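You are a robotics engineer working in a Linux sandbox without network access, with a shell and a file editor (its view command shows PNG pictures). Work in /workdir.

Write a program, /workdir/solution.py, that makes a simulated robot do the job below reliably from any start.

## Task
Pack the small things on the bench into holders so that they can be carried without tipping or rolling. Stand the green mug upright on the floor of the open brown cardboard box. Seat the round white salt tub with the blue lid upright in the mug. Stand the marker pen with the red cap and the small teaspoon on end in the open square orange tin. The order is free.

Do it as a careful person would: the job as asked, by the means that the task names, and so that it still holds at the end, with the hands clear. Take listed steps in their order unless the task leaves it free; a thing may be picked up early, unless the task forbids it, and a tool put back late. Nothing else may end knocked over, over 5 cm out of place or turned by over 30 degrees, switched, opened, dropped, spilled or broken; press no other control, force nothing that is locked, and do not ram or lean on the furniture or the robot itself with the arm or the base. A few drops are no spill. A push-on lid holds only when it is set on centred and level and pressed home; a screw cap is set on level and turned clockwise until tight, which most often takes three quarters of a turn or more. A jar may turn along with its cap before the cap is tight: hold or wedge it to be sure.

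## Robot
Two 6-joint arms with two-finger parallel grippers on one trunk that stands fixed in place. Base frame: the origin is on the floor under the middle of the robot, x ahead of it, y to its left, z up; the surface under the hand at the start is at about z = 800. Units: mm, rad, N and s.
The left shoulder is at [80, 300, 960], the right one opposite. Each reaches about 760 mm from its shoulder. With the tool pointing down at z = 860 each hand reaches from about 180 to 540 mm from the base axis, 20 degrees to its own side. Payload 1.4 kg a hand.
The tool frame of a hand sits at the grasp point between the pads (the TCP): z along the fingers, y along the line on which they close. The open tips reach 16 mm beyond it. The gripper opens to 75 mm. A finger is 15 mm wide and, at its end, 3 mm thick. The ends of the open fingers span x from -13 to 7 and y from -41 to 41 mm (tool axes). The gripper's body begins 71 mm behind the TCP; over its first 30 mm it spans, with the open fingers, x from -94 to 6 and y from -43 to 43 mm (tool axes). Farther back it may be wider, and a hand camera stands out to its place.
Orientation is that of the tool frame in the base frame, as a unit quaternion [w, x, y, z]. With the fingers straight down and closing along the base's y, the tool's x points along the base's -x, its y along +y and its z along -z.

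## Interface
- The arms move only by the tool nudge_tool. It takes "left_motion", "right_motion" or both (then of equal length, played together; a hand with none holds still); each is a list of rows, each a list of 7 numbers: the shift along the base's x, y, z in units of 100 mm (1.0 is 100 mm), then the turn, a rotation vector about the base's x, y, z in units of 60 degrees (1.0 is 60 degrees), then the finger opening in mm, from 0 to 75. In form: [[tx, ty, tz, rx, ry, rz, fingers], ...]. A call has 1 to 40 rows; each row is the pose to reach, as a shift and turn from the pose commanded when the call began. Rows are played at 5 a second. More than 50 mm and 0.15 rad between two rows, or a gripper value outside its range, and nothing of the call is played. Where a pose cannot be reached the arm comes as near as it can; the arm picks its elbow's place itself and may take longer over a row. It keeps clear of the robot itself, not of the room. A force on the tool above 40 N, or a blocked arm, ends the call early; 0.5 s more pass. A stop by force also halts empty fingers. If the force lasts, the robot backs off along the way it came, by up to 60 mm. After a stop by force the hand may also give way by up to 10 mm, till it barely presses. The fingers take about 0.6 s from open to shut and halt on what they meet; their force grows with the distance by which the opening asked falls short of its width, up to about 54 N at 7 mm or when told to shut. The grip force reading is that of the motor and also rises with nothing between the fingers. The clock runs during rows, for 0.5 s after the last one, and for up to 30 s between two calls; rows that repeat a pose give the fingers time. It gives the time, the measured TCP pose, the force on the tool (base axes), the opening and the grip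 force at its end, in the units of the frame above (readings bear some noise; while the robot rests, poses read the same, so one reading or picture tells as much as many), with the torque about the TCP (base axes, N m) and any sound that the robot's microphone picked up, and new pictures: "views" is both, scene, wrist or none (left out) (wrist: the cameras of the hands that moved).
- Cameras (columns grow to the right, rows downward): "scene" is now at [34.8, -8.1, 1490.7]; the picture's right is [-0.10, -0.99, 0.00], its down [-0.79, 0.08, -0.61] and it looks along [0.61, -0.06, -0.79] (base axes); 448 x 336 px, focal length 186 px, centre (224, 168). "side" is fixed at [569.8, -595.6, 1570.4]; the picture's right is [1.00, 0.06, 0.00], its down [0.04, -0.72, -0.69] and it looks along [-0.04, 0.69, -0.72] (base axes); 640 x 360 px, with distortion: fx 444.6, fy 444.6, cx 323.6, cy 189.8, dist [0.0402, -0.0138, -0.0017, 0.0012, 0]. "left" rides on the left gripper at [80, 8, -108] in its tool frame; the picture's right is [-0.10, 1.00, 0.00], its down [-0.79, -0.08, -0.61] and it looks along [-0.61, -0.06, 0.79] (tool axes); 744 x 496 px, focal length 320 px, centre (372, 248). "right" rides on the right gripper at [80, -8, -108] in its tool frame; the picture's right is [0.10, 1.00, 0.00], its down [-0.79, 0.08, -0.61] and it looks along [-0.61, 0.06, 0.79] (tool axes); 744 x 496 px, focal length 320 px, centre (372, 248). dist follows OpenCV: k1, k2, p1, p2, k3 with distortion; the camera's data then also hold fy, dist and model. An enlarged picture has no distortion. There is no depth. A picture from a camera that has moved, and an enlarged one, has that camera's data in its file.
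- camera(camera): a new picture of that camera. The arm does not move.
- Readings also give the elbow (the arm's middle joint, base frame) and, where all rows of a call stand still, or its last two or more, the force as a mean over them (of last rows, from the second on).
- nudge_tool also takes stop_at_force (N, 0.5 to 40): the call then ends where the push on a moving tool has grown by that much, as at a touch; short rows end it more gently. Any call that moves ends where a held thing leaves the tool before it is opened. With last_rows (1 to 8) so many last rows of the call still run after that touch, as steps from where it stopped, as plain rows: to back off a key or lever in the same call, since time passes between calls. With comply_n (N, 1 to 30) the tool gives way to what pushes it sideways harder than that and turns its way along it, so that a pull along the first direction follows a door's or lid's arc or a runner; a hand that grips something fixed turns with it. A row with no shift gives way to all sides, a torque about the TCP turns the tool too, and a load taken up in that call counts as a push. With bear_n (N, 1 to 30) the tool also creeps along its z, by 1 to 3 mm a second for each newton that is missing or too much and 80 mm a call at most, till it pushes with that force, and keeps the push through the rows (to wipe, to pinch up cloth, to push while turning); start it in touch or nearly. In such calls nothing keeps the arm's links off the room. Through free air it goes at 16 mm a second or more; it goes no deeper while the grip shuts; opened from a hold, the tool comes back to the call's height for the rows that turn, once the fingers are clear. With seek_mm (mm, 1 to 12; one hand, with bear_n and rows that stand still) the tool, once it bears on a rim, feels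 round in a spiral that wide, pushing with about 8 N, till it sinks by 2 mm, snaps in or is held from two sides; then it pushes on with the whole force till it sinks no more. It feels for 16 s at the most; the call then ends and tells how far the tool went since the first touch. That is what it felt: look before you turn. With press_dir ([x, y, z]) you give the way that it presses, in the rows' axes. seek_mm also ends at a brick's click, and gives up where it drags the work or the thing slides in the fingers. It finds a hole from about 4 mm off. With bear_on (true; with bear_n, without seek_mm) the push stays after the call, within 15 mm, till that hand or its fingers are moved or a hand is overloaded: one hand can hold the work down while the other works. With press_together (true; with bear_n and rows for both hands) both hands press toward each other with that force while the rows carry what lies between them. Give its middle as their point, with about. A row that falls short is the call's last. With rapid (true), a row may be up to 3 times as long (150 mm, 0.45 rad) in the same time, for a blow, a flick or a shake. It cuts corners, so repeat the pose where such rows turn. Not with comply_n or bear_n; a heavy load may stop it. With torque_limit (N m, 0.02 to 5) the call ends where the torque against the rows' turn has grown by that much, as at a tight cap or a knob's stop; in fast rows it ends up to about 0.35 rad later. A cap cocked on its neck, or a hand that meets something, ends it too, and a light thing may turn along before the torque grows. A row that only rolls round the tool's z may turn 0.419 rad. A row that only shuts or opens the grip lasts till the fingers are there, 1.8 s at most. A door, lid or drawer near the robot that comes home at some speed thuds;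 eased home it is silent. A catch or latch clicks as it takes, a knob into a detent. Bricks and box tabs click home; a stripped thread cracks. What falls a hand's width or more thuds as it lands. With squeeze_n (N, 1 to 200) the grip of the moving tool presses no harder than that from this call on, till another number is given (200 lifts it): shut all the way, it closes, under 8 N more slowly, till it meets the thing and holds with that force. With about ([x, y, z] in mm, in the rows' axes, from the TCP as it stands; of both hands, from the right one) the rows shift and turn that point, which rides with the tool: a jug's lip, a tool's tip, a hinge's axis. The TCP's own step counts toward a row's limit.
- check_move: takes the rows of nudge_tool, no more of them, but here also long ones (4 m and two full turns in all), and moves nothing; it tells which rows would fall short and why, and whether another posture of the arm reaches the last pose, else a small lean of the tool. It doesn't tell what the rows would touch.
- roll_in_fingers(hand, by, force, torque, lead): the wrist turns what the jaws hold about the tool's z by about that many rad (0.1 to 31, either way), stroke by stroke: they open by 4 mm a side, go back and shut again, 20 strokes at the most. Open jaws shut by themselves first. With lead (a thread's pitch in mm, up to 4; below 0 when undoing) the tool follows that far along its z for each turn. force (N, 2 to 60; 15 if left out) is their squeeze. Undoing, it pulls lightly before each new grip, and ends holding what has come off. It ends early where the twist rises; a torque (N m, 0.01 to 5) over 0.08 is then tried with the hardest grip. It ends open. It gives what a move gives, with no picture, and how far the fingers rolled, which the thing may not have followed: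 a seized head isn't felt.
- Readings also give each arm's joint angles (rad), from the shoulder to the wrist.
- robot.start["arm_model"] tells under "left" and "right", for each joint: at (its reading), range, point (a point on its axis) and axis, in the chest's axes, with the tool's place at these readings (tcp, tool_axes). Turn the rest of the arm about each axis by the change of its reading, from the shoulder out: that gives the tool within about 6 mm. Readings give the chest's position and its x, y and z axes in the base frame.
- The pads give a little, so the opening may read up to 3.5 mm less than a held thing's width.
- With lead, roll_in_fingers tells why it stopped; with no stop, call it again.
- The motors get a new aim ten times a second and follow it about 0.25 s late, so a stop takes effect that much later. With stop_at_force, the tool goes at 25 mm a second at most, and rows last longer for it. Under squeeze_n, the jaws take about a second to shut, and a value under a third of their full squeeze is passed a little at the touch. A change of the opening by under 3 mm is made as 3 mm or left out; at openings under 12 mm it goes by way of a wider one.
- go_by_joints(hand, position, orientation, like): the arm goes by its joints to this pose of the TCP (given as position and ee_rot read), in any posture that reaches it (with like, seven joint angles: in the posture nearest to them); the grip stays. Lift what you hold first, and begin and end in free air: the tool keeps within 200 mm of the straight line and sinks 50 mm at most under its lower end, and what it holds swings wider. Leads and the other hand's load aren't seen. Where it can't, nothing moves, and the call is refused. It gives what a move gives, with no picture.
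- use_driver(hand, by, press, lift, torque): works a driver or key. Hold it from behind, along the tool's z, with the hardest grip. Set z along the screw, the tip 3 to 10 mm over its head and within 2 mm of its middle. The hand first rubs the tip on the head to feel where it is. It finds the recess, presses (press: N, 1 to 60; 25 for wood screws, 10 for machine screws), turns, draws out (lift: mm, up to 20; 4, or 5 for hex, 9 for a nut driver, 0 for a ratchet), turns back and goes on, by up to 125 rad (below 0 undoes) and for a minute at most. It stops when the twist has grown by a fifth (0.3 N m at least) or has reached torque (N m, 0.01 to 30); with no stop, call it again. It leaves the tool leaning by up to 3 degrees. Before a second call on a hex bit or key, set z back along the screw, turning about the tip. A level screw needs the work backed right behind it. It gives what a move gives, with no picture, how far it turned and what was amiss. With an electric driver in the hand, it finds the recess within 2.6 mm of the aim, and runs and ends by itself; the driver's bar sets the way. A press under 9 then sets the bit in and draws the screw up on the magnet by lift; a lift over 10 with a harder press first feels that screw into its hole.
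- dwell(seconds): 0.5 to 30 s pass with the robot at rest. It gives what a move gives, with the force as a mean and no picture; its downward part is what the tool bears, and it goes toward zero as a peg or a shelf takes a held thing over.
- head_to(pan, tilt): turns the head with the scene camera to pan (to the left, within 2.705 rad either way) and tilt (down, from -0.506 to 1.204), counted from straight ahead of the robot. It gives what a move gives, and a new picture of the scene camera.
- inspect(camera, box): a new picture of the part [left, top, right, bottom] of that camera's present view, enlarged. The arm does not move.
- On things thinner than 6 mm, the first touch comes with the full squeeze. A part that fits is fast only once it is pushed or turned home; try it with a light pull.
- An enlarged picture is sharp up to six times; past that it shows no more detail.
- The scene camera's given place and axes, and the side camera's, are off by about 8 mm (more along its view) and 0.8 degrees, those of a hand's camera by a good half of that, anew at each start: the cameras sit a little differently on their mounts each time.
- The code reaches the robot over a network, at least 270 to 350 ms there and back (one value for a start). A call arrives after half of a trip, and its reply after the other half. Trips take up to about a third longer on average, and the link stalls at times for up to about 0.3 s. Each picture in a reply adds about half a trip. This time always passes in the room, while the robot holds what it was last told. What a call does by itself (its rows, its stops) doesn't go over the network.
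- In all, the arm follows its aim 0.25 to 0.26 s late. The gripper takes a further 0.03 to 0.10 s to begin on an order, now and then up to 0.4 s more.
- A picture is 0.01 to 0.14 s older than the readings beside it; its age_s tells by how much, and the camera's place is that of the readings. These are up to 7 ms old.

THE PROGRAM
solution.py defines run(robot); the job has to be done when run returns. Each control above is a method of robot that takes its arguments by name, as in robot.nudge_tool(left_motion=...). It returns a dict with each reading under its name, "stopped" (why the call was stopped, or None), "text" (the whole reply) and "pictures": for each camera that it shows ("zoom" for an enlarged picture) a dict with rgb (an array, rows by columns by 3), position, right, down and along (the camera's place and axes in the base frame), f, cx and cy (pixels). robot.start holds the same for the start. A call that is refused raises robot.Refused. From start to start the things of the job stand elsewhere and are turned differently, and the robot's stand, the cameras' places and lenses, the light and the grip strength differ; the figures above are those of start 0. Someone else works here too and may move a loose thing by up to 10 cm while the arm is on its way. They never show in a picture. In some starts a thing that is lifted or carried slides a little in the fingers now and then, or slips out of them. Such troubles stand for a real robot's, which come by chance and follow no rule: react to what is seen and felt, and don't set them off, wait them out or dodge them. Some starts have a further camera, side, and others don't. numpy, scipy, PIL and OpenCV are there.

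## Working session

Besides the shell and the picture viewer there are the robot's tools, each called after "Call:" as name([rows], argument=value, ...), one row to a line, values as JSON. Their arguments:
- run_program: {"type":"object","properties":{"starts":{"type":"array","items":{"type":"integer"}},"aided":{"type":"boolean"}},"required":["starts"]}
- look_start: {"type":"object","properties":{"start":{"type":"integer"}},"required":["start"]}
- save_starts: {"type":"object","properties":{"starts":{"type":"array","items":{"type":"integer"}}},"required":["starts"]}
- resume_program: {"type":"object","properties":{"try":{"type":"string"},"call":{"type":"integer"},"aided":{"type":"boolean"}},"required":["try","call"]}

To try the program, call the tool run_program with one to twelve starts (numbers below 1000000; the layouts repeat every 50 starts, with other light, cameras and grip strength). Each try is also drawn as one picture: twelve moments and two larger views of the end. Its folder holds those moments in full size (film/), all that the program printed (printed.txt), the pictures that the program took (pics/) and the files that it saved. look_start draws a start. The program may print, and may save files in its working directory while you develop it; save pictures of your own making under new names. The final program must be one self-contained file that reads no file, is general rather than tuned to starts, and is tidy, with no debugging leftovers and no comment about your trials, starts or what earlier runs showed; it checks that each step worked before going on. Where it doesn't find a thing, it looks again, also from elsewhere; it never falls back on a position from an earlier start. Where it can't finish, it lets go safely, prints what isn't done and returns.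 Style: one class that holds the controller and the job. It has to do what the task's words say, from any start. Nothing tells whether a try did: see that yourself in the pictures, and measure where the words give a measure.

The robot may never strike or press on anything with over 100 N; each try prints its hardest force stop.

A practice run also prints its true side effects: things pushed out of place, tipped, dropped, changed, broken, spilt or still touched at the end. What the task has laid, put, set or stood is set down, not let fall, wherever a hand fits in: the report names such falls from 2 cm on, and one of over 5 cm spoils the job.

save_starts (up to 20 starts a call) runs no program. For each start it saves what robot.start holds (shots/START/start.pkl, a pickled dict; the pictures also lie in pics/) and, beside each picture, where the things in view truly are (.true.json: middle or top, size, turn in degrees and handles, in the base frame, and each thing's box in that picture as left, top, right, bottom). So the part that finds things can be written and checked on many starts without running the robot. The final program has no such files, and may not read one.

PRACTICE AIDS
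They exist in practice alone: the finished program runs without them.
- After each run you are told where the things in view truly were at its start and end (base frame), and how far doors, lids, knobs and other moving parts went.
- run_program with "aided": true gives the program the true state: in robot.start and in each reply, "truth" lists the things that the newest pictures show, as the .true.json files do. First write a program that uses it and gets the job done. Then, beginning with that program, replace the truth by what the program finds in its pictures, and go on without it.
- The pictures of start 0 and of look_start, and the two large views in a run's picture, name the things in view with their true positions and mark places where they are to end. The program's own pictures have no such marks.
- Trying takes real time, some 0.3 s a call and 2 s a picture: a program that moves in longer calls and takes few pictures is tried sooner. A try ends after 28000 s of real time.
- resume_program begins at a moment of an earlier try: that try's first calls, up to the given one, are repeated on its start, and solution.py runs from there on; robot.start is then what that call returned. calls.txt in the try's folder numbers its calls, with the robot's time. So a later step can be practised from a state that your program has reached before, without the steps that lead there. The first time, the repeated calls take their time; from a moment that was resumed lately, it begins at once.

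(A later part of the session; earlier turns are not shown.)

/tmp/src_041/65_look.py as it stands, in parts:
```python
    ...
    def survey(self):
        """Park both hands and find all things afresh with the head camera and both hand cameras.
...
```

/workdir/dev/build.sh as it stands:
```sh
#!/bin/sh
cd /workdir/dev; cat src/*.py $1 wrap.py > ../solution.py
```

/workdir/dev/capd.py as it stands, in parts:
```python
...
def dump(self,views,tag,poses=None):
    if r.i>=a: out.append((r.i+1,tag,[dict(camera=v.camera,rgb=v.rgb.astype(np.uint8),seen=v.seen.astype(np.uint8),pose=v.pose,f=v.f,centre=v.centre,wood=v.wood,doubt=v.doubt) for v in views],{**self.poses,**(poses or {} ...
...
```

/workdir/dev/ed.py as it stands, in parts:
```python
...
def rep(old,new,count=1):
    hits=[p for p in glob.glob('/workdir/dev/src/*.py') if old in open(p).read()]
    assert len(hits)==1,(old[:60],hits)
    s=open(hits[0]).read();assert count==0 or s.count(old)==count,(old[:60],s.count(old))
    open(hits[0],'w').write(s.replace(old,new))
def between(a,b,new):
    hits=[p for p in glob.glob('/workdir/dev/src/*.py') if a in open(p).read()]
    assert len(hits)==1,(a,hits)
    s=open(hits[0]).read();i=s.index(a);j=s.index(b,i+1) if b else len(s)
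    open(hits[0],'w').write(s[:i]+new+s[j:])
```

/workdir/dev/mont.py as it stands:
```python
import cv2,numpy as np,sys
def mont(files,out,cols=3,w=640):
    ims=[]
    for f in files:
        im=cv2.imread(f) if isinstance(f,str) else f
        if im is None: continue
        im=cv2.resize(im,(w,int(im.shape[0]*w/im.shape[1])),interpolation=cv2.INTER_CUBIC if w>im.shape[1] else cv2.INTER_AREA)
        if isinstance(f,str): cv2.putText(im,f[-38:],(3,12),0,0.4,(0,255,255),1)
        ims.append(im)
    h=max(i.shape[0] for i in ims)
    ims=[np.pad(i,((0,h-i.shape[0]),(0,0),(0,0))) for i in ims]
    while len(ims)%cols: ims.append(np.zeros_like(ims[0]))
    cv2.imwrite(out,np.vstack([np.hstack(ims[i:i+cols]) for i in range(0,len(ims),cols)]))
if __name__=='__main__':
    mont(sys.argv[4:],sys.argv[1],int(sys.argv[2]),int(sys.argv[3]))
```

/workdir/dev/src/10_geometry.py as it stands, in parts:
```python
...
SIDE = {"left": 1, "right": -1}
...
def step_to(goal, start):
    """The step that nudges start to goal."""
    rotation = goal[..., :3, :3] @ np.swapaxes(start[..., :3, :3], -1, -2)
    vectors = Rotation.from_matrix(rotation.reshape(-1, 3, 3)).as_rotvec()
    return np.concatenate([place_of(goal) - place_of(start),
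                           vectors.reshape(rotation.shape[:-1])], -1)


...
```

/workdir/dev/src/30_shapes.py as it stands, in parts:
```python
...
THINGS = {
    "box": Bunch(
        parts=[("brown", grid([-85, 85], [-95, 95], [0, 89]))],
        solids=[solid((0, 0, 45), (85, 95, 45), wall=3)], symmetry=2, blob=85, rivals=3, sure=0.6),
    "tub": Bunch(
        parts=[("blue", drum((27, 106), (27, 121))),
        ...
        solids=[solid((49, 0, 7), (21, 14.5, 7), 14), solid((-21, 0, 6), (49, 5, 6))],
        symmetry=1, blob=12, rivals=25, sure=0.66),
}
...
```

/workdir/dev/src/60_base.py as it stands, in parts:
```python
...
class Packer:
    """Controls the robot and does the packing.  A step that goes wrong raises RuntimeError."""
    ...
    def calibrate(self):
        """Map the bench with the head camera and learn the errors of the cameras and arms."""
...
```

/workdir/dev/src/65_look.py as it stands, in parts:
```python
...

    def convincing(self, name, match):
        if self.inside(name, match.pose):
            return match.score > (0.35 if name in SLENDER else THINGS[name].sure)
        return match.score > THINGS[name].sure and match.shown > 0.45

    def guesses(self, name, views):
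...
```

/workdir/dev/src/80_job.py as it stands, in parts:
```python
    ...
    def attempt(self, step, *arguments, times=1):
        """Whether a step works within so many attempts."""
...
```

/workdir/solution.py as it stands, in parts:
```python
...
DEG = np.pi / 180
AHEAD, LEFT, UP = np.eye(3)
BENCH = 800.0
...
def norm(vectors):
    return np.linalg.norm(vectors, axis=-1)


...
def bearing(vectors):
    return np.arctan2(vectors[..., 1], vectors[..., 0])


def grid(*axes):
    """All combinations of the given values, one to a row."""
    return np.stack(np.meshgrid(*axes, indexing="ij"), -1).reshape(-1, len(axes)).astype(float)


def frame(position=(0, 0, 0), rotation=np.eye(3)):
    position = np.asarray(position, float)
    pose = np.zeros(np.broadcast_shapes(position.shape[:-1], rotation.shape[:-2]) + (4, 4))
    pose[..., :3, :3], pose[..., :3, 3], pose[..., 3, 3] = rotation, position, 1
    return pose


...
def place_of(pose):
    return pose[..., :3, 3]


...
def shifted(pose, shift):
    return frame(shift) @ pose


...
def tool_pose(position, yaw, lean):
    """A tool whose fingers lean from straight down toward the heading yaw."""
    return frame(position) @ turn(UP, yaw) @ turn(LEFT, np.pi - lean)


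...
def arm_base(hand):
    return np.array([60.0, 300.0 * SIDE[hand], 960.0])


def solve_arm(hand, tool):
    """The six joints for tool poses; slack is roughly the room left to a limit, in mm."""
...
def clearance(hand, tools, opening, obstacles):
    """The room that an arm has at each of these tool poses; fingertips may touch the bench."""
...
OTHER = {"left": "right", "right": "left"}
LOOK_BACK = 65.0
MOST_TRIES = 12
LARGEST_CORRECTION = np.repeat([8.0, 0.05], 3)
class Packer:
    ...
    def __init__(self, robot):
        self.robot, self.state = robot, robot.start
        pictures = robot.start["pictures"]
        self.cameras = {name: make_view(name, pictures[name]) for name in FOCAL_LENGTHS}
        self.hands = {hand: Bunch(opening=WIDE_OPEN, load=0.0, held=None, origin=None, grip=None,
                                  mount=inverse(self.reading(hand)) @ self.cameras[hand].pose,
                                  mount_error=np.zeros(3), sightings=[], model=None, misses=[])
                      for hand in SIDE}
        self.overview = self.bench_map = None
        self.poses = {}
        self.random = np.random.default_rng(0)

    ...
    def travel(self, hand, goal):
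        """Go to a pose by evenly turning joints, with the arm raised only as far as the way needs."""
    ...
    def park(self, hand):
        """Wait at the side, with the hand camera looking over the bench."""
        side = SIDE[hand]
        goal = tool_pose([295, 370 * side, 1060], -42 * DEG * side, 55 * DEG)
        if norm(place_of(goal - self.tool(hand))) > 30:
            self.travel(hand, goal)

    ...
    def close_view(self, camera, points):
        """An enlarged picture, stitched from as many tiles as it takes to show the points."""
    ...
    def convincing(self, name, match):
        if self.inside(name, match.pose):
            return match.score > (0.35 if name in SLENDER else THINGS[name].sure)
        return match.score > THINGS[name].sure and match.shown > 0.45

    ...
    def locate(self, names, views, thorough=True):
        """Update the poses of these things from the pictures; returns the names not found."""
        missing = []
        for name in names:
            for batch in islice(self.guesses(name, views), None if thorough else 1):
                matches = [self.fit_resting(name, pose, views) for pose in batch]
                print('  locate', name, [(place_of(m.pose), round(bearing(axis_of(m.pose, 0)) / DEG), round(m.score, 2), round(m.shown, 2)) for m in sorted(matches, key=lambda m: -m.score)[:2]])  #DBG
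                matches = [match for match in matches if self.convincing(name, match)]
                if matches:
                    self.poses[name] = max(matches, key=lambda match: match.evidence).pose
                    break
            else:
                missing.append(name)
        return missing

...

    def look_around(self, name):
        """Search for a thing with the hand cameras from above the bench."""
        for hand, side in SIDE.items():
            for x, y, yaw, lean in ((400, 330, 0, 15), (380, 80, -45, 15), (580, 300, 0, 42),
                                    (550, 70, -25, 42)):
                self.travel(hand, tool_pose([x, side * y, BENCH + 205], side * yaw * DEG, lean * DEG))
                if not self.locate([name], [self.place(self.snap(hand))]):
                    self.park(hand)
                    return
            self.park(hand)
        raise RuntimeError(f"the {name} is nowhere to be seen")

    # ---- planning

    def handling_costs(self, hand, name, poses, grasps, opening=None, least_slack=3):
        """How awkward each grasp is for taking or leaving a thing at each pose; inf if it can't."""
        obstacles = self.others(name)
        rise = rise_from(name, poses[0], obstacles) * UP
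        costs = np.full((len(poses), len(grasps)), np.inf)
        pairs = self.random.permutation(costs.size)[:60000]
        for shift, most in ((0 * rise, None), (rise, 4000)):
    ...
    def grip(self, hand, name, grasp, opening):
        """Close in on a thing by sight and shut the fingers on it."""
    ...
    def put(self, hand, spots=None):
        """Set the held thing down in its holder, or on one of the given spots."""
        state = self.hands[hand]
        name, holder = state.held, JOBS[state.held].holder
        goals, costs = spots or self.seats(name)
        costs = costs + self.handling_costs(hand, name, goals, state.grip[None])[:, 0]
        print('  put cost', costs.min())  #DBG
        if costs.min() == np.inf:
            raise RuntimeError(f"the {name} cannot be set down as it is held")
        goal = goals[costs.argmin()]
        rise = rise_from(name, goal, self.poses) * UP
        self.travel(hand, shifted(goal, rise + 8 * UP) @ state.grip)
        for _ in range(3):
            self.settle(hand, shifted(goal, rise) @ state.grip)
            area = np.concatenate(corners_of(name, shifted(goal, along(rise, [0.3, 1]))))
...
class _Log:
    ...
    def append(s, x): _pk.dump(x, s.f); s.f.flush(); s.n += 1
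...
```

```bash
cd /workdir/dev && sed -n '/MOVE spoon/,$p' ../runs/048_start216/out.txt | grep -v '^    ' | grep -v locate | cut -c1-200 | head -50; cat src/10_geometry.py | sed -n 1,225p; cat ed.py resume.py
```

```text
MOVE spoon right 15.1 relay [52.5  0.  16.7] 42/7/0 call 323
  take look [ 0.2 -0.   0.3  0.   0.  -0.4] 0.96 0.98 1.0
  take look [-0.  -0.1  0.3  0.   0.  -0.1] 0.96 0.98 1.0
  take look [ 0.1  0.   0.4  0.   0.  -0. ] 0.96 0.99 1.0
  take look [-0.3 -0.1  0.3  0.   0.   0. ] 0.96 0.99 1.0
  grip 27.7 35.4 [-1.8, 0.4, -0.4] [ 0.4 -0.8  1.7]
  in hand [ 0.3  1.  -0.4  0.1  0.1  0.6] 0.95 0.99 [np.float64(0.8)] 27.7
  put cost inf
Trying again: the spoon cannot be set down as it is held.
  in hand [ 0.1  0.3 -0.5  0.   0.1  0.2] 0.95 0.99 [np.float64(0.8)] 27.7
  put cost inf
Trying again: the spoon cannot be set down as it is held.
  in hand [ 0.3  0.1 -0.2  0.   0.2  0. ] 0.95 0.99 [np.float64(0.8)] 27.7
  put cost inf
Trouble: the spoon cannot be set down as it is held.
  unloaded [ 410.2 -350.8  816.2]
MOVE spoon right 16.8 relay [51.5  0.  16. ] 42/0/0 call 371
  take look [-0.3 -0.3  0.2  0.   0.  -0.4] 0.96 0.97 1.0
  take look [ 0.1  0.1  0.2  0.   0.  -0.1] 0.96 0.98 1.0
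  take look [0.8 0.6 0.5 0.  0.  0. ] 0.97 0.96 0.96
  take look [-0.1 -0.   0.4  0.   0.  -0.2] 0.96 0.99 0.88
  grip 27.7 35.8 [-2.4, -0.3, 1.5] [ 0.8 -0.2  0.9]
  in hand [ 1.1  0.8 -0.2  0.1 -2.   0.5] 0.95 0.99 [np.float64(0.64)] 27.7
  put cost 17.046903474103
  in hand [ 0.6  0.2 -0.3 -0.2  2.7 -0.4] 0.81 0.92 [np.float64(0.29), np.float64(0.68), np.float64(0.69)] 27.7
  unloaded [ 370.5 -295.8  816.4]
MOVE spoon right 9.6  [54.4  0.  16.7] -90/-14/0 call 425
  take look [-0.1  0.4  0.1  0.   0.  -0.6] 0.95 0.96 0.76
  take look [ 0.1  0.3  0.1  0.   0.  -0.2] 0.96 0.98 0.74
  take look [0.1 0.8 0.1 0.  0.  0.1] 0.96 0.99 0.71
  take look [-0.   0.  -0.1  0.   0.  -0.1] 0.95 0.98 0.7
  grip 27.4 36.0 [-1.1, 0.4, 1.4] [ 0.6 -0.6  0.1]
  in hand [ 0.8 -0.4 -0.5  0.1 -1.4 -0.1] 0.94 0.99 [np.float64(0.55)] 27.4
  put cost 7.761955053840413
  holder [ 0.  -0.1  0.   0.   0.  -0. ] 0.75 [np.float64(0.67), np.float64(0.76)] [array([0., 0.]), array([0. , 0.1])]
  in hand [ 1.4  0.2  0.2 -0.2  0.3  0.1] 0.0 1.0 [np.float64(0.0), np.float64(0.79), np.float64(0.53)] 27.4
  unloaded [ 395.1 -111.3  923.5]
All is packed.
cpu 80.336747147 MB 388
"""Pack a mug, a salt tub, a marker pen and a teaspoon into their holders.

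The head camera maps the wood grain of the bench.  Each hand picture is matched to that map,
which tells where the hand truly is and trains a model of the arm's reading errors.  Things
are found by fitting their shapes to colour maps.  Every grasp and path is checked for reach
and clearance before it is played, and every step is checked by sight afterwards.

Units are mm and rad.  A pose is a 4 x 4 matrix; most helpers take stacks of them.
"""
from functools import partial
from itertools import islice
from types import SimpleNamespace as Bunch

import cv2
import numpy as np
from scipy.linalg import block_diag
from scipy.spatial.transform import Rotation

DEG = np.pi / 180
AHEAD, LEFT, UP = np.eye(3)
BENCH = 800.0
TRUNK = 100.0
SIDE = {"left": 1, "right": -1}
WIDE_OPEN = 75.0


# ---------------------------------------------------------------------------------- geometry

def norm(vectors):
    return np.linalg.norm(vectors, axis=-1)


def unit(vectors):
    return vectors / (norm(vectors)[..., None] + 1e-9)


def dot(a, b):
    return np.sum(a * b, axis=-1)


def wrap(angle):
    return (angle + np.pi) % (2 * np.pi) - np.pi


def along(axis, lengths):
    return np.multiply.outer(lengths, axis)


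def heading(angle):
    return along(AHEAD, np.cos(angle)) + along(LEFT, np.sin(angle))


def bearing(vectors):
    return np.arctan2(vectors[..., 1], vectors[..., 0])


def grid(*axes):
    """All combinations of the given values, one to a row."""
    return np.stack(np.meshgrid(*axes, indexing="ij"), -1).reshape(-1, len(axes)).astype(float)


def frame(position=(0, 0, 0), rotation=np.eye(3)):
    position = np.asarray(position, float)
    pose = np.zeros(np.broadcast_shapes(position.shape[:-1], rotation.shape[:-2]) + (4, 4))
    pose[..., :3, :3], pose[..., :3, 3], pose[..., 3, 3] = rotation, position, 1
    return pose


def spin(vectors):
    """Rotation matrices of rotation vectors."""
    vectors = np.asarray(vectors, float)
    return Rotation.from_rotvec(vectors.reshape(-1, 3)).as_matrix().reshape(vectors.shape + (3,))


def turn(axis, angle):
    return frame(rotation=spin(along(axis, angle)))


def place_of(pose):
    return pose[..., :3, 3]


def axis_of(pose, index):
    return pose[..., :3, index]


def inverse(pose):
    back = np.swapaxes(pose[..., :3, :3], -1, -2)
    return frame(-dot(back, place_of(pose)[..., None, :]), back)


def apply(pose, points):
    """Points (..., n, 3) of the pose's frame in the frame that the pose is given in."""
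    return points @ np.swapaxes(pose[..., :3, :3], -1, -2) + place_of(pose)[..., None, :]


def shifted(pose, shift):
    return frame(shift) @ pose


def nudged(pose, step):
    """The pose shifted by step[:3] and turned about its own origin by step[3:]."""
    return frame(place_of(pose) + step[..., :3], spin(step[..., 3:]) @ pose[..., :3, :3])


def step_to(goal, start):
    """The step that nudges start to goal."""
    rotation = goal[..., :3, :3] @ np.swapaxes(start[..., :3, :3], -1, -2)
    vectors = Rotation.from_matrix(rotation.reshape(-1, 3, 3)).as_rotvec()
    return np.concatenate([place_of(goal) - place_of(start),
                           vectors.reshape(rotation.shape[:-1])], -1)


def tool_pose(position, yaw, lean):
    """A tool whose fingers lean from straight down toward the heading yaw."""
    return frame(position) @ turn(UP, yaw) @ turn(LEFT, np.pi - lean)


def line(start, goal):
    return nudged(start, along(step_to(goal, start), np.linspace(0, 1, 12)))


def backed_off(tool, distance, away=UP):
    """The tool drawn back from a grasp, halfway between the way given and along its fingers."""
    return shifted(tool, distance * unit(away - axis_of(tool, 2)))


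# -------------------------------------------------------------------------------------- arms

UPPER_ARM, FOREARM, WRIST_LINK = 264.0, 252.2, 74.0
FOREARM_BEND = np.arctan2(60, 245)
WRIST = np.array([[-44.0, 0.0, -166.3]])
STIFFNESS = np.array([80e3, 80e3, 80e3, 10e3, 10e3, 10e3])
UNEXPLAINED = np.repeat([1.3, 0.2 * DEG], 3) ** 2


def arm_base(hand):
    return np.array([60.0, 300.0 * SIDE[hand], 960.0])


def solve_arm(hand, tool):
    """The six joints for tool poses; slack is roughly the room left to a limit, in mm."""
    base, wrist = arm_base(hand), apply(tool, WRIST)[..., 0, :]
    fingers = axis_of(tool, 2)
    swing = bearing(wrist - base)
    out, across = heading(swing), heading(swing + np.pi / 2)
    pitch = wrap(np.arctan2(-fingers[..., 2], dot(fingers, out)) - 1) + 1
    link = out * np.cos(pitch)[..., None] - along(UP, np.sin(pitch))
    shoulder, knuckle = base + 20 * out, wrist - WRIST_LINK * link
    span = norm(knuckle - shoulder)

    def corner(a, b, opposite):
        return np.arccos(np.clip((a * a + b * b - opposite ** 2) / (2 * a * b), -1, 1))

    lift = (np.arctan2(dot(knuckle - shoulder, out), (knuckle - shoulder)[..., 2])
            - corner(UPPER_ARM, span, FOREARM))
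    fold = np.pi + FOREARM_BEND - corner(UPPER_ARM, FOREARM, span)
    nod = pitch - lift - fold + np.pi / 2
    wag = np.arcsin(np.clip(dot(fingers, across), -1, 1))
    roll = np.arctan2(dot(axis_of(tool, 0), across), dot(axis_of(tool, 1), across))
    elbow = shoulder + UPPER_ARM * (out * np.sin(lift)[..., None] + along(UP, np.cos(lift)))
    room = np.min([1.32 - abs(swing), 1.3 + lift, 2.95 - fold, 1.536 - abs(nod),
                   1.35 - abs(wag), 2.04 - abs(roll)], axis=0)
    return Bunch(
        angles=np.stack([swing, lift, fold, nod, wag, roll], -1),
        points=np.stack([base + 0 * out, shoulder, elbow, knuckle, wrist, wrist], -2),
        axes=np.stack([UP + 0 * out, across, across, across, np.cross(link, across), fingers], -2),
        slack=np.minimum(UPPER_ARM + FOREARM - span, 150 * room))


def pose_of_joints(hand, angles):
    swing, lift, fold, nod, wag, roll = np.moveaxis(angles, -1, 0)
    return (frame(arm_base(hand)) @ turn(UP, swing) @ frame(20 * AHEAD)
            @ turn(LEFT, lift) @ frame(UPPER_ARM * UP)
            @ turn(LEFT, fold - FOREARM_BEND) @ frame(FOREARM * UP)
            @ turn(LEFT, nod + FOREARM_BEND) @ frame(WRIST_LINK * UP)
            @ turn(AHEAD, -wag) @ turn(UP, roll) @ frame(-WRIST[0]))


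def within_reach(hand, tools, slack=3.0):
    """Tool poses, drawn in just so far that the elbow keeps a bend."""
    points = solve_arm(hand, tools).points
    span = points[..., 3, :] - points[..., 1, :]
    excess = np.maximum(norm(span) + slack - UPPER_ARM - FOREARM, 0)
    return shifted(tools, -unit(span) * excess[..., None])


def bracing(hand, tool, weight, centre):
    """The step to add to a command so that the soft joints hold a weight at this tool pose."""
    arm = solve_arm(hand, tool)
    turns = dot(np.cross(apply(tool, centre) - arm.points, weight * UP), arm.axes) / STIFFNESS
    return step_to(pose_of_joints(hand, arm.angles + turns), pose_of_joints(hand, arm.angles))


def error_terms(hand, tool, load):
    """How each likely fault of an arm would move the tool: (..., 6, faults), and its joints."""
    arm, tip = solve_arm(hand, tool), place_of(tool)[..., None, :]

    def turning(axes, points):
        return np.concatenate([np.cross(axes, tip - points), axes], -1)

    def sliding(axes):
        return np.concatenate([axes, 0 * axes], -1)

    def torque(weight, point):
        return dot(np.cross(point - arm.points, -weight * UP), arm.axes) / 1000

    gravity = (torque(10, arm.points[..., 2:3, :]) * [1, 1, 0, 0, 0, 0]
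               + torque(10, arm.points[..., 3:4, :]) * [1, 1, 1, 0, 0, 0]
               + torque(8, apply(tool, WRIST * [1, 1, 0.66])) + torque(load, tip))
    joints, own = turning(arm.axes, arm.points), np.swapaxes(tool[..., :3, :3], -1, -2)
    fixed = np.broadcast_to(np.eye(3), own.shape)
    terms = [joints * DEG * (gravity * [0, 0.15, 0.2, 0.8, 0.5, 0])[..., None],
             joints * DEG * np.array([1, 1, 1.5, 4, 3, 2])[:, None],
             sliding(own) * 5, turning(own, tip) * 0.5 * DEG,
             sliding(fixed) * 15, turning(fixed, arm_base(hand)) * DEG]
    return np.swapaxes(np.concatenate(terms, -2), -1, -2), arm.angles


def likeness(angles, others):
    """How much of the error that no listed fault explains two postures share."""
    distance = norm(angles[..., None, :] - others) ** 2
    return np.exp(-distance / 0.7) + 0.2 * np.exp(-distance / 0.04)


import glob
def rep(old,new,count=1):
    hits=[p for p in glob.glob('/workdir/dev/src/*.py') if old in open(p).read()]
    assert len(hits)==1,(old[:60],hits)
    s=open(hits[0]).read();assert count==0 or s.count(old)==count,(old[:60],s.count(old))
    open(hits[0],'w').write(s.replace(old,new))
def between(a,b,new):
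    hits=[p for p in glob.glob('/workdir/dev/src/*.py') if a in open(p).read()]
    assert len(hits)==1,(a,hits)
    s=open(hits[0]).read();i=s.index(a);j=s.index(b,i+1) if b else len(s)
    open(hits[0],'w').write(s[:i]+new+s[j:])


_init = Packer.__init__
def _init2(self, robot):
    robot.start = dict(robot.dwell(seconds=0.5), pictures={c: robot.camera(camera=c)['pictures'][c] for c in FOCAL_LENGTHS})
    _init(self, robot)
Packer.__init__ = _init2
```

```bash
cd /workdir/dev && cp -r src /tmp/src_048 && python - <<'E'
from ed import *
rep('''        costs = costs + self.handling_costs(hand, name, goals, state.grip[None])[:, 0]
''','''        hovering = shifted(goals, 3 * UP) if spots else goals
        costs = costs + self.handling_costs(hand, name, hovering, state.grip[None])[:, 0]
''')
between('''    def look_around(self, name):''','',
'''    def look_around(self, name):
        """Search for a thing from close above, first where the pictures showed something like it."""
        leads = []
        for _, spot in sorted(self.leads[name], key=lambda lead: -lead[0]):
            spot = np.clip(spot, [260, -480, BENCH], [800, 480, BENCH])
            if all(norm(spot - lead) > 90 for lead in leads):
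                leads.append(spot)
        for spot in [*leads[:2], *grid([-390, -130, 130, 390], [340, 620], [BENCH])[:, [1, 0, 2]]]:
            hand = "left" if spot[1] > 0 else "right"
            way = (spot - arm_base(hand))[:2]
            lean = np.clip((norm(way) - 300) / 550, 0, 0.85)
            self.park(OTHER[hand])
            self.travel(hand, tool_pose(spot, bearing(way), lean) @ frame(-205 / np.cos(lean) * UP))
            view = self.close_view(hand, spot + grid([-150, 150], [-150, 150], [0]))
            self.dump([view], 'around')  #DBG
            if not self.locate([name], [view, self.overview]):
                return self.park(hand)
        raise RuntimeError(f"the {name} is nowhere to be seen")

''')
rep('''        for name in names:
            for batch in''','''        for name in names:
            self.leads[name] = []
            for batch in''')
rep('''                matches = [match for match in matches if self.convincing(name, match)]
''','''                self.leads[name] += [(match.score, place_of(match.pose)) for match in matches]
                matches = [match for match in matches if self.convincing(name, match)]
''')
rep('''        self.poses = {}
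        self.random''','''        self.poses, self.leads = {}, {}
        self.random''')
rep('MOST_TRIES = 12','MOST_TRIES = 16')
E
./build.sh; cat > /tmp/st.py <<'E'
import sys; sys.path.insert(0,'/workdir')
from solution import *
np.set_printoptions(precision=0,suppress=True)
for x in (260,340,420,500,620,700,800):
  for y in (1,130,300,390,480):
    spot=np.array([x,y,800.]);hand='left'
    way=(spot-arm_base(hand))[:2];lean=np.clip((norm(way)-300)/550,0,0.85)
    t=tool_pose(spot,bearing(way),lean)@frame(-205/np.cos(lean)*UP)
    print(spot[:2],place_of(t),round(lean/DEG),round(float(solve_arm(hand,t).slack)),round(float(clearance(hand,t,75,{}))),end=' | ')
  print()
E
python /tmp/st.py
```

```text
[260.   1.] [ 248.   20. 1005.] 6 24 63 | [260. 130.] [ 260.  130. 1005.] 0 17 65 | [260. 300.] [ 260.  300. 1005.] 0 17 49 | [260. 390.] [ 260.  390. 1005.] 0 18 54 | [260. 480.] [ 260.  480. 1005.] 0 16 66 | 
[340.   1.] [ 312.   31. 1005.] 11 35 108 | [340. 130.] [ 331.  135. 1005.] 3 17 124 | [340. 300.] [ 340.  300. 1005.] 0 15 129 | [340. 390.] [ 340.  390. 1005.] 0 13 131 | [340. 480.] [ 330.  473. 1005.] 3 18 123 | 
[420.   1.] [ 370.   42. 1005.] 17 50 150 | [420. 130.] [ 387.  146. 1005.] 10 32 163 | [420. 300.] [ 398.  300. 1005.] 6 24 174 | [420. 390.] [ 394.  384. 1005.] 7 26 170 | [420. 480.] [ 385.  463. 1005.] 11 33 162 | 
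[500.   1.] [ 424.   53. 1005.] 24 57 190 | [500. 130.] [ 438.  154. 1005.] 18 51 200 | [500. 300.] [ 447.  300. 1005.] 15 42 208 | [500. 390.] [ 444.  379. 1005.] 16 45 205 | [500. 480.] [ 437.  454. 1005.] 18 52 199 | 
[620.   1.] [ 494.   68. 1005.] 35 59 225 | [620. 130.] [ 508.  164. 1005.] 30 57 237 | [620. 300.] [ 515.  300. 1005.] 27 57 243 | [620. 390.] [ 513.  373. 1005.] 28 57 242 | [620. 480.] [ 507.  444. 1005.] 30 57 236 | 
[700.   1.] [ 531.   80. 1005.] 42 68 206 | [700. 130.] [ 547.  171. 1005.] 38 62 217 | [700. 300.] [ 554.  300. 1005.] 35 60 223 | [700. 390.] [ 552.  369. 1005.] 36 60 222 | [700. 480.] [ 546.  437. 1005.] 38 62 217 | 
[800.   1.] [ 584.   88. 1005.] 49 57 189 | [800. 130.] [ 579.  181. 1005.] 48 81 192 | [800. 300.] [ 589.  300. 1005.] 46 75 197 | [800. 390.] [ 586.  364. 1005.] 46 77 195 | [800. 480.] [ 578.  426. 1005.] 48 81 191 | 
```

```bash
cd /workdir/dev && cat > force_look.py <<'E'


def _run2(self):
    self.calibrate(); self.survey()
    for name in ('spoon', 'pen', 'mug', 'tub', 'tin', 'box'):
        for blind in (False, True):
            if blind and name not in ('spoon', 'pen'): continue
            was = self.poses.pop(name, None)
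            if blind: self.leads[name] = []
            n = len(self.robot.log)
            ok = self.attempt(self.look_around, name)
            print('MOVE LOOK', name, blind, ok, len(self.robot.log) - n, None if was is None or not ok else step_to(self.poses[name], was) * [1, 1, 1, 57, 57, 57], 'call', n)
            if not ok and was is not None: self.poses[name] = was
            for hand in SIDE: self.park(hand)
Packer.run = _run2
E
cat resume.py force_look.py > /tmp/x.py; ./build.sh /tmp/x.py
```

```text
(no output)
```

Call:
resume_program(try="048_start222", call=288)

```text
start 222: the program ran to its end; ended at 591 s after 121 calls; force stops 0; side effects: none; picture: runs/049_start222/film.png
truly, at the start (base frame, mm): mug middle [646.0, 16.0, 847.0], turned -18.0 degrees; bag box top [541.0, 232.0, 804.0], turned -111.0 degrees; salt tub middle [314.0, 165.0, 861.0], turned -31.0 degrees; marker pen middle [390.0, 37.0, 809.0], turned 143.0 degrees; black tea tin middle [374.0, -152.0, 856.0], turned -74.0 degrees; teaspoon middle [359.0, -242.0, 807.0], turned -176.0 degrees; box for folded bags middle [541.0, 232.0, 845.0], turned -111.0 degrees; rubber stamp middle [530.0, -540.0, 839.0], turned -90.0 degrees; flour scoop middle [660.0, -395.0, 821.0], turned 0.0 degrees; lid middle [680.0, -230.0, 809.0], turned -90.0 degrees; ink pad middle [540.0, -670.0, 808.0], turned -90.0 degrees; cereal bowl middle [730.0, -560.0, 834.0], turned -90.0 degrees
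truly, at the end (base frame, mm): mug middle [532.0, 258.0, 851.0], turned 5.0 degrees; bag box top [541.0, 232.0, 804.0], turned -111.0 degrees; salt tub middle [515.0, 258.0, 872.0], turned -4.0 degrees; marker pen middle [364.0, -173.0, 872.0], turned 53.0 degrees; black tea tin middle [374.0, -152.0, 856.0], turned -74.0 degrees; teaspoon middle [283.0, -230.0, 807.0], turned -174.0 degrees; box for folded bags middle [541.0, 232.0, 845.0], turned -111.0 degrees; rubber stamp middle [530.0, -540.0, 839.0], turned -90.0 degrees; flour scoop middle [660.0, -395.0, 821.0], turned 0.0 degrees
truly, parts that move: price checker switch turns from -7 (shut) to 7 (open) degrees: -7 at the start, -7 to -7 on the way, -7 at the end
```

```bash
cd /workdir/dev && sed 's/np.float64//g; s/array//g' ../runs/049_start222/out.txt | cut -c1-190 | tail -60; cd ../runs/049_start222; python ../../dev/mont.py /tmp/m.jpg 5 380 v*around*
```

```text
!! 5 None ['left hand out of reach, approached as far as the arm can: row 3 (row 3: joint 4 at its end (1 is at the shoulder); short by 13.0 mm and 0.0 rad)']
!! 7 None ['right hand out of reach, approached as far as the arm can: row 3 (row 3: joint 4 at its end (1 is at the shoulder); short by 10.0 mm and 0.0 rad)']
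  locate box [(([528.9, 227.4, 800. ]), 69, (0.44), (1.0)), (([536.6, 235.2, 800. ]), 159, (0.44), (1.0))]
  locate box [(([528.9, 227.4, 800. ]), 69, (0.44), (1.0)), (([536.6, 235.2, 800. ]), 159, (0.44), (1.0))]
  locate tub [(([508.2, 256.2, 800. ]), 0, (0.42), (1.0)), (([172.7, 504.6, 800. ]), -1, (0.15), (0.77))]
  locate tub [(([508.2, 256.2, 800. ]), 0, (0.42), (1.0)), (([510. , 212.4, 829. ]), 51, (0.23), (1.0))]
  locate mug [(([502.7, 252.7, 800. ]), 5, (0.51), (1.0)), (([502.7, 252.7, 800. ]), 5, (0.51), (1.0))]
  locate mug [(([502.7, 252.7, 800. ]), 5, (0.51), (1.0)), (([502.7, 252.7, 800. ]), 5, (0.51), (1.0))]
heights []
left mount [-4.1 -4.3  3.3] unmatched []
right mount [ 0.4 -4.4 -7.8] unmatched []
  locate box [(([536.4, 233.4, 800. ]), 69, (1.0), (1.0)), (([538.2, 233.1, 800. ]), 168, (0.43), (1.0))]
  locate tub [(([518.9, 264.2, 800. ]), -6, (0.46), (0.91)), (([176.6, 516.9, 800. ]), -2, (0.14), (0.82))]
  locate tub [(([518.9, 264.2, 800. ]), -6, (0.46), (0.91)), (([504.8, 353.1, 829. ]), -30, (0.25), (0.47))]
  locate tin [(([ 370. , -150.9,  800. ]), 15, (0.79), (1.0)), (([ 485.5, -550.1,  800. ]), 0, (0.36), (0.64))]
  locate mug [(([509.5, 258.3, 804. ]), -157, (0.72), (0.68)), (([509.5, 258.3, 804. ]), 4, (0.63), (0.84))]
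  locate pen [(([ 858.4, -336.4,  800. ]), 94, (0.26), (1.0)), (([952.7, -45.1, 800. ]), 95, (0.26), (1.0))]
  locate pen [(([ 346.2, -134.7,  871.5]), -28, (0.05), (0.43)), (([ 351.3, -152.6,  871.6]), -23, (0.04), (0.5))]
  locate pen [(([ 858.4, -336.4,  800. ]), 94, (0.26), (1.0)), (([952.7, -45.1, 800. ]), 95, (0.26), (1.0))]
  locate spoon [(([ 280.5, -229.9,  800. ]), -172, (0.85), (1.0)), (([ 994. , -546.4,  800. ]), 171, (0.46), (1.0))]
  locate box [(([536.5, 233.3, 800. ]), 69, (0.93), (2.56))]
  locate tub [(([509.7, 259.2, 811. ]), 5, (0.82), (1.53)), (([177.8, 517.6, 800. ]), -2, (0.11), (1.85))]
  locate tin [(([ 370. , -150.9,  800. ]), 16, (0.75), (2.81))]
  locate mug [(([509.3, 258.1, 804. ]), 5, (0.89), (1.52))]
  locate pen [(([861.3, -51.5, 800. ]), 89, (0.19), (3.0)), (([ 858.4, -175.9,  800. ]), 91, (0.19), (3.0))]
  locate pen [(([ 366.7, -169.1,  874. ]), 63, (0.54), (1.1)), (([ 350.5, -167.2,  872.9]), 61, (0.54), (1.1))]
  locate spoon [(([ 280.3, -230. ,  800. ]), -172, (0.66), (1.94))]
  locate spoon [(([ 280.3, -230. ,  800. ]), -172, (0.66), (1.94)), (([ 350.7, -215.3,  800. ]), 16, (0.47), (1.16))]
  locate spoon [(([ 280.3, -230. ,  800. ]), -172, (0.66), (1.94)), (([ 280.2, -230. ,  815. ]), -167, (0.54), (1.94))]
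  locate spoon [(([ 467.7, -398.8,  815. ]), -93, (0.39), (1.68)), (([ 430.1, -411.8,  815. ]), -44, (0.38), (1.67))]
  locate spoon [(([188.7, 134.4, 815. ]), 97, (0.34), (2.0)), (([184. , 462.5, 815. ]), 85, (0.26), (2.0))]
  locate spoon [(([ 280.1, -230. ,  800. ]), -172, (0.94), (2.0)), (([ 279.3, -230.7,  800. ]), 2, (0.4), (2.0))]
MOVE LOOK spoon False True 6 None call 72
  locate spoon [(([ 468.8, -664.5,  800. ]), 97, (0.69), (0.89)), (([999.4, -66.5, 800. ]), 101, (0.17), (1.23))]
MOVE LOOK spoon True True 6 [ 188.7 -434.5   -0.    -0.    -0.   -90.3] call 78
  locate pen []
  locate pen [(([ 366. , -167.4,  874. ]), -140, (0.67), (0.97)), (([ 354.8, -179.5,  871.3]), -148, (0.66), (0.99))]
MOVE LOOK pen False True 6 [ -0.7   1.7  -0.  132.6 108.2  33.8] call 84
  locate pen [(([980.3,  -7.4, 800. ]), -122, (0.15), (1.63)), (([ 479.4, -707.6,  800. ]), 88, (0.05), (0.65))]
  locate pen [(([ 355.7, -148.5,  873.4]), -40, (0.04), (0.49)), (([ 348.6, -142.2,  871.7]), -33, (0.04), (0.51))]
  locate pen [(([980.3,  -7.4, 800. ]), -122, (0.15), (1.63)), (([ 479.4, -707.6,  800. ]), 88, (0.05), (0.65))]
  locate pen [(([ 857.2, -175.2,  800. ]), 90, (0.25), (1.0)), (([952.2, -41.2, 800. ]), 94, (0.23), (1.64))]
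  locate pen [(([ 856.1, -248.8,  800. ]), -90, (0.28), (1.57)), (([ 878.7, -254. ,  800. ]), -113, (0.28), (1.36))]
  locate pen [(([ 345.9, -134.9,  871.5]), -29, (0.04), (0.42)), (([ 358.7, -146.6,  874.1]), -25, (0.04), (0.42))]
  locate pen [(([ 856.1, -248.8,  800. ]), -90, (0.28), (1.57)), (([ 878.7, -254. ,  800. ]), -113, (0.28), (1.36))]
  locate pen [(([951.8, -40.9, 800. ]), 94, (0.26), (1.0)), (([861.2, -51.7, 800. ]), 89, (0.24), (2.0))]
  locate pen []
  locate pen [(([ 353.4, -166.2,  872.8]), -122, (0.44), (1.02)), (([ 368.8, -174.8,  872.9]), -123, (0.44), (1.05))]
MOVE LOOK pen True True 14 [-12.6   1.2  -1.1  -6.6  -8.1  68.1] call 90
  locate mug [(([509.4, 258.1, 804. ]), 4, (0.9), (1.14)), (([509.4, 258.2, 804. ]), 9, (0.89), (1.09))]
MOVE LOOK mug False True 4 [ 0.2 -0.   0.   0.   0.  -0.2] call 104
  locate tub [(([509.8, 259.1, 811. ]), 0, (0.76), (1.1))]
MOVE LOOK tub False True 4 [ 0.  -0.1  0.   0.   0.  -4.4] call 108
  locate tin [(([ 369.8, -151. ,  800. ]), 106, (0.88), (1.9)), (([ 369.8, -151. ,  800. ]), 16, (0.88), (1.9))]
MOVE LOOK tin False True 6 [-0.2 -0.1 -0.   0.   0.  89.4] call 112
  locate box [(([576.2, 217.7, 800. ]), 69, (0.53), (1.5)), (([599.4, 209.3, 800. ]), 69, (0.35), (1.32))]
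  locate box [(([576.2, 217.7, 800. ]), 69, (0.53), (1.5)), (([599.4, 209.3, 800. ]), 69, (0.35), (1.32))]
  locate box [(([536.7, 233.2, 800. ]), 69, (1.0), (1.64)), (([546.6, 240.1, 800. ]), 160, (0.53), (1.82))]
MOVE LOOK box False True 4 [ 0.3 -0.1  0.   0.   0.   0.4] call 118
cpu 61.960300675999996 MB 398
```

View /tmp/m.jpg

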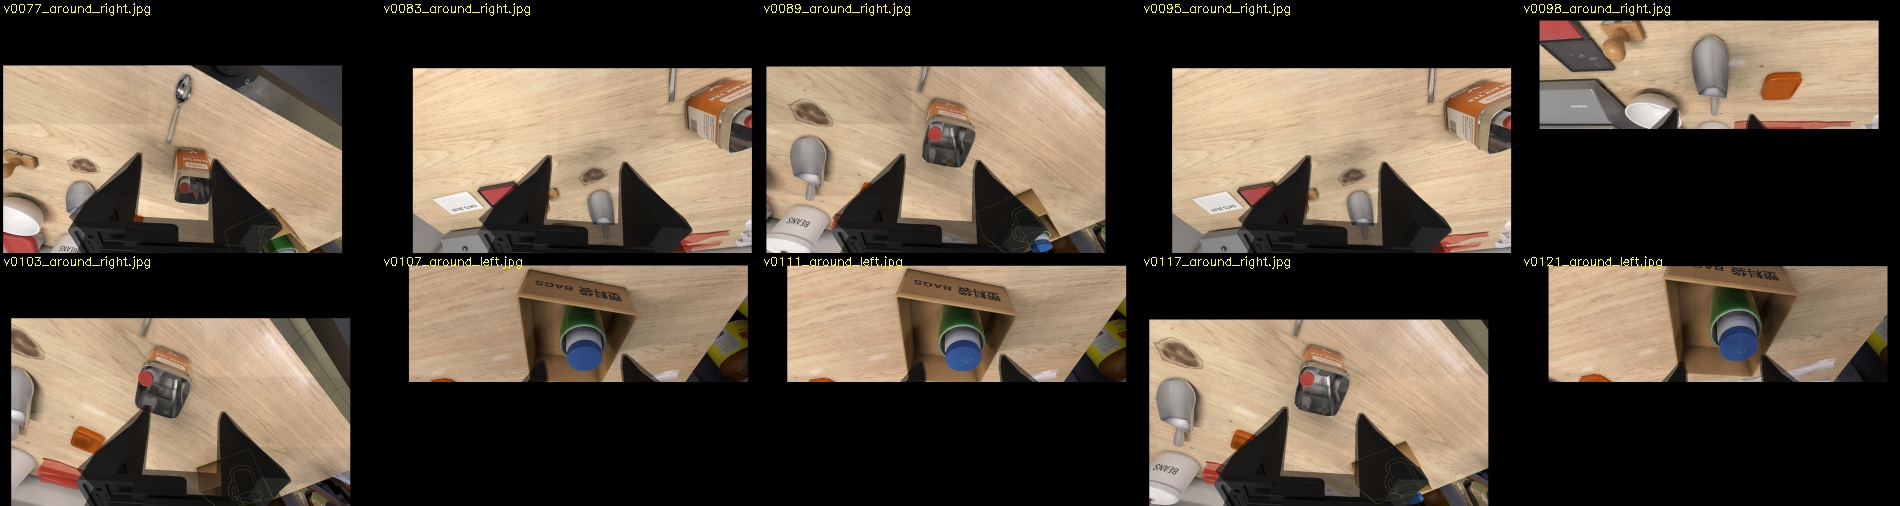

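```bash
cd /workdir/dev && cat > /tmp/sc.py <<'E'
import sys,glob,re,collections,numpy as np
np.set_printoptions(linewidth=200)
rows=collections.defaultdict(list)
for f in sorted(glob.glob('/workdir/runs/0[34]*_*/out.txt')):
    run=f.split('/')[3]
    if int(run[:3])<33: continue
    for l in open(f):
        if l.startswith('  locate'):
            n=l.split()[1];l=re.sub(r'np.float\d+|array','',l)
            for p,y,s,sh in eval(l[l.index('['):])[:1]:
                if p[2] in (804,811) or p[2]>850: continue
                rows[n].append((run,p,y,s,sh))
B=np.r_[.4,.45,.5,.55,.6,.65,.7,.75,.8,.85,.9,1.01]
print('               ',' '.join('%4.2f'%b for b in B))
for n in rows:
    R=rows[n]
    for lo,hi in((.45,.8),(.8,1.15),(1.15,1.5),(1.5,2.2),(2.2,9)):
        print('%5s %4.2f %4.2f'%(n,lo,hi),' '.join('%4d'%k for k in np.histogram([r[3] for r in R if lo<r[4]<=hi],B)[0]))
E
python /tmp/sc.py
```

```text
                0.40 0.45 0.50 0.55 0.60 0.65 0.70 0.75 0.80 0.85 0.90 1.01
  box 0.45 0.80    0    0    0    0    0    0    0    0    0    0    0
  box 0.80 1.15    6    0    0    2    1    5    2    0    6   11  103
  box 1.15 1.50    0    0    2    0    0    0    0    0    0    0    0
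  box 1.50 2.20    0    0    0    0    0    0    0    0    0    0    7
  box 2.20 9.00    0    0    0    0    0    0    8    8   17   28  385
  tub 0.45 0.80    2    4    0    7    0    0    0    0    0    0    0
  tub 0.80 1.15   10    2    8    0    0    0    0    0    0    0  122
  tub 1.15 1.50    0    0    3    0    0    0    0    0    0    0    0
  tub 1.50 2.20    0    0    1    0    0    0    9    5    2    1    3
  tub 2.20 9.00    0    0    0    0    0    0    0    6    0    0  194
  tin 0.45 0.80    0    0    0    0    0    0    0    0    0    0    0
  tin 0.80 1.15    0    0    0    0    0    0    0   10   17   25   15
  tin 1.15 1.50    0    0    0    0    0    0    0    0    0    0    0
  tin 1.50 2.20    0    0    0    0    0    0    0    1    0    1    0
  tin 2.20 9.00    0    0    0    0    3   27  116  234   71    0    0
  pen 0.45 0.80    0    0    0    0    0    0    0    0    0    0    0
  pen 0.80 1.15    8    0    0    0    0    0    0    0    0    0   58
  pen 1.15 1.50    0    0    0    0    0    0    0    0    0    0    2
  pen 1.50 2.20    0    1    1    0    0    0    0    0    1    7   45
  pen 2.20 9.00    0    2    0    0    0    1    0    0    1    7  212
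spoon 0.45 0.80    0    2    0    0    1    0    0    0    0    0    0
spoon 0.80 1.15    9    6    4    2    5    2    0    1    0    4   70
spoon 1.15 1.50    0    0    0    0    0    0    1    0   11   19    3
spoon 1.50 2.20   26   47   35    6    2    8   17   28   63   57   60
spoon 2.20 9.00   14   24    8    1    2    6    3    4   41   30   24
  mug 0.45 0.80    0    0    0    0    0    0    0    0    0    0    0
  mug 0.80 1.15    0    0    2    0    0    0    2    0    1    2  117
  mug 1.15 1.50    0    0    0    0    0    0    0    0    0    0    0
  mug 1.50 2.20    0    0    0    0    0    0    0    0    0    1   17
  mug 2.20 9.00    0    0    0    0    0    0    1   16    3   34   66
```

```bash
cd /workdir/dev && cat > /tmp/sc2.py <<'E'
import sys,glob,re,collections,numpy as np
rows=collections.defaultdict(list)
for f in sorted(glob.glob('/workdir/runs/0[34]*_*/out.txt')):
    run=f.split('/')[3]
    if int(run[:3])<33: continue
    L=open(f).read().split('\n')
    for i,l in enumerate(L):
        if l.startswith(('MOVE','TOW')) and l.split()[1] in('mug','tub','pen','spoon'):
            for j in range(i+1,i+4):
                if L[j].startswith('  take look'):
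                    s,fi,sh=map(float,L[j].split(']')[1].split()); rows[l.split()[1]].append((s,fi,sh,run,L[j+1].startswith('Trouble')));break
for n,R in rows.items():
    print(n,len(R)); print('  ok ',[r[:4] for r in sorted(R) if not r[4]][:7]); print('  bad',[r[:3] for r in sorted(R) if r[4]][-4:])
E
python /tmp/sc2.py
```

```text
spoon 97
  ok  [(0.37, 0.97, 1.0, '041_start184'), (0.49, 0.49, 1.0, '035_start104'), (0.55, 0.44, 0.9, '035_start104'), (0.56, 0.95, 0.75, '047_start205'), (0.62, 0.45, 0.89, '036_start104'), (0.64, 0.62, 1.0, '039_start126'), (0.73, 0.72, 1.0, '047_start220')]
  bad [(0.0, 0.0, 0.0), (0.0, 0.0, 0.82), (0.05, 0.11, 0.88), (0.08, 0.13, 0.75)]
mug 85
  ok  [(0.37, 1.0, 0.44, '037_start117'), (0.42, 0.92, 0.57, '047_start205'), (0.42, 0.99, 0.47, '048_start217'), (0.45, 1.0, 0.64, '047_start230'), (0.49, 0.98, 0.66, '047_start231'), (0.52, 0.97, 0.56, '039_start123'), (0.53, 0.93, 0.55, '037_start114')]
  bad [(0.04, 0.38, 0.67), (0.05, 0.47, 0.75), (0.07, 0.17, 0.94), (0.12, 0.25, 0.74)]
tub 79
  ok  [(0.59, 0.7, 0.64, '045_start212'), (0.64, 1.0, 0.68, '046_start201'), (0.74, 1.0, 0.73, '045_start206'), (0.75, 1.0, 0.6, '045_start212'), (0.75, 1.0, 0.61, '046_start212'), (0.75, 1.0, 0.64, '044_start206'), (0.76, 0.99, 0.8, '046_start201')]
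  bad []
pen 61
  ok  [(0.68, 1.0, 0.55, '041_start153'), (0.82, 0.88, 0.81, '039_start150'), (0.82, 1.0, 0.52, '047_start203'), (0.91, 0.98, 1.0, '037_start116'), (0.92, 0.93, 0.78, '039_start119'), (0.92, 0.97, 0.95, '048_start216'), (0.92, 0.98, 0.68, '048_start221')]
  bad [(0.0, 0.0, 0.58), (0.0, 0.0, 0.66), (0.07, 0.15, 0.75)]
```

```bash
cd /workdir/dev && python - <<'E'
from ed import *
rep('''    def convincing(self, name, match):
''','''    def convincing(self, name, match):
        """Whether a fit proves a find; the fewer pictures show the thing, the better it must be."""
''')
rep('''        return match.score > THINGS[name].sure and match.shown > 0.45
''','''        return match.shown > 0.45 and match.score > THINGS[name].sure + 0.3 * max(1.5 - match.shown, 0)
''')
rep('rivals=25, sure=0.66','rivals=25, sure=0.64')
E
cat > force_look.py <<'E'


_run1 = Packer.run
def _run2(self):
    _run1(self)
    self.poses.pop('spoon')
    n = len(self.robot.log)
    print('MOVE LOOK', self.attempt(self.look_around, 'spoon'), 'call', n)
Packer.run = _run2
E
./build.sh force_look.py
```

```text
(no output)
```

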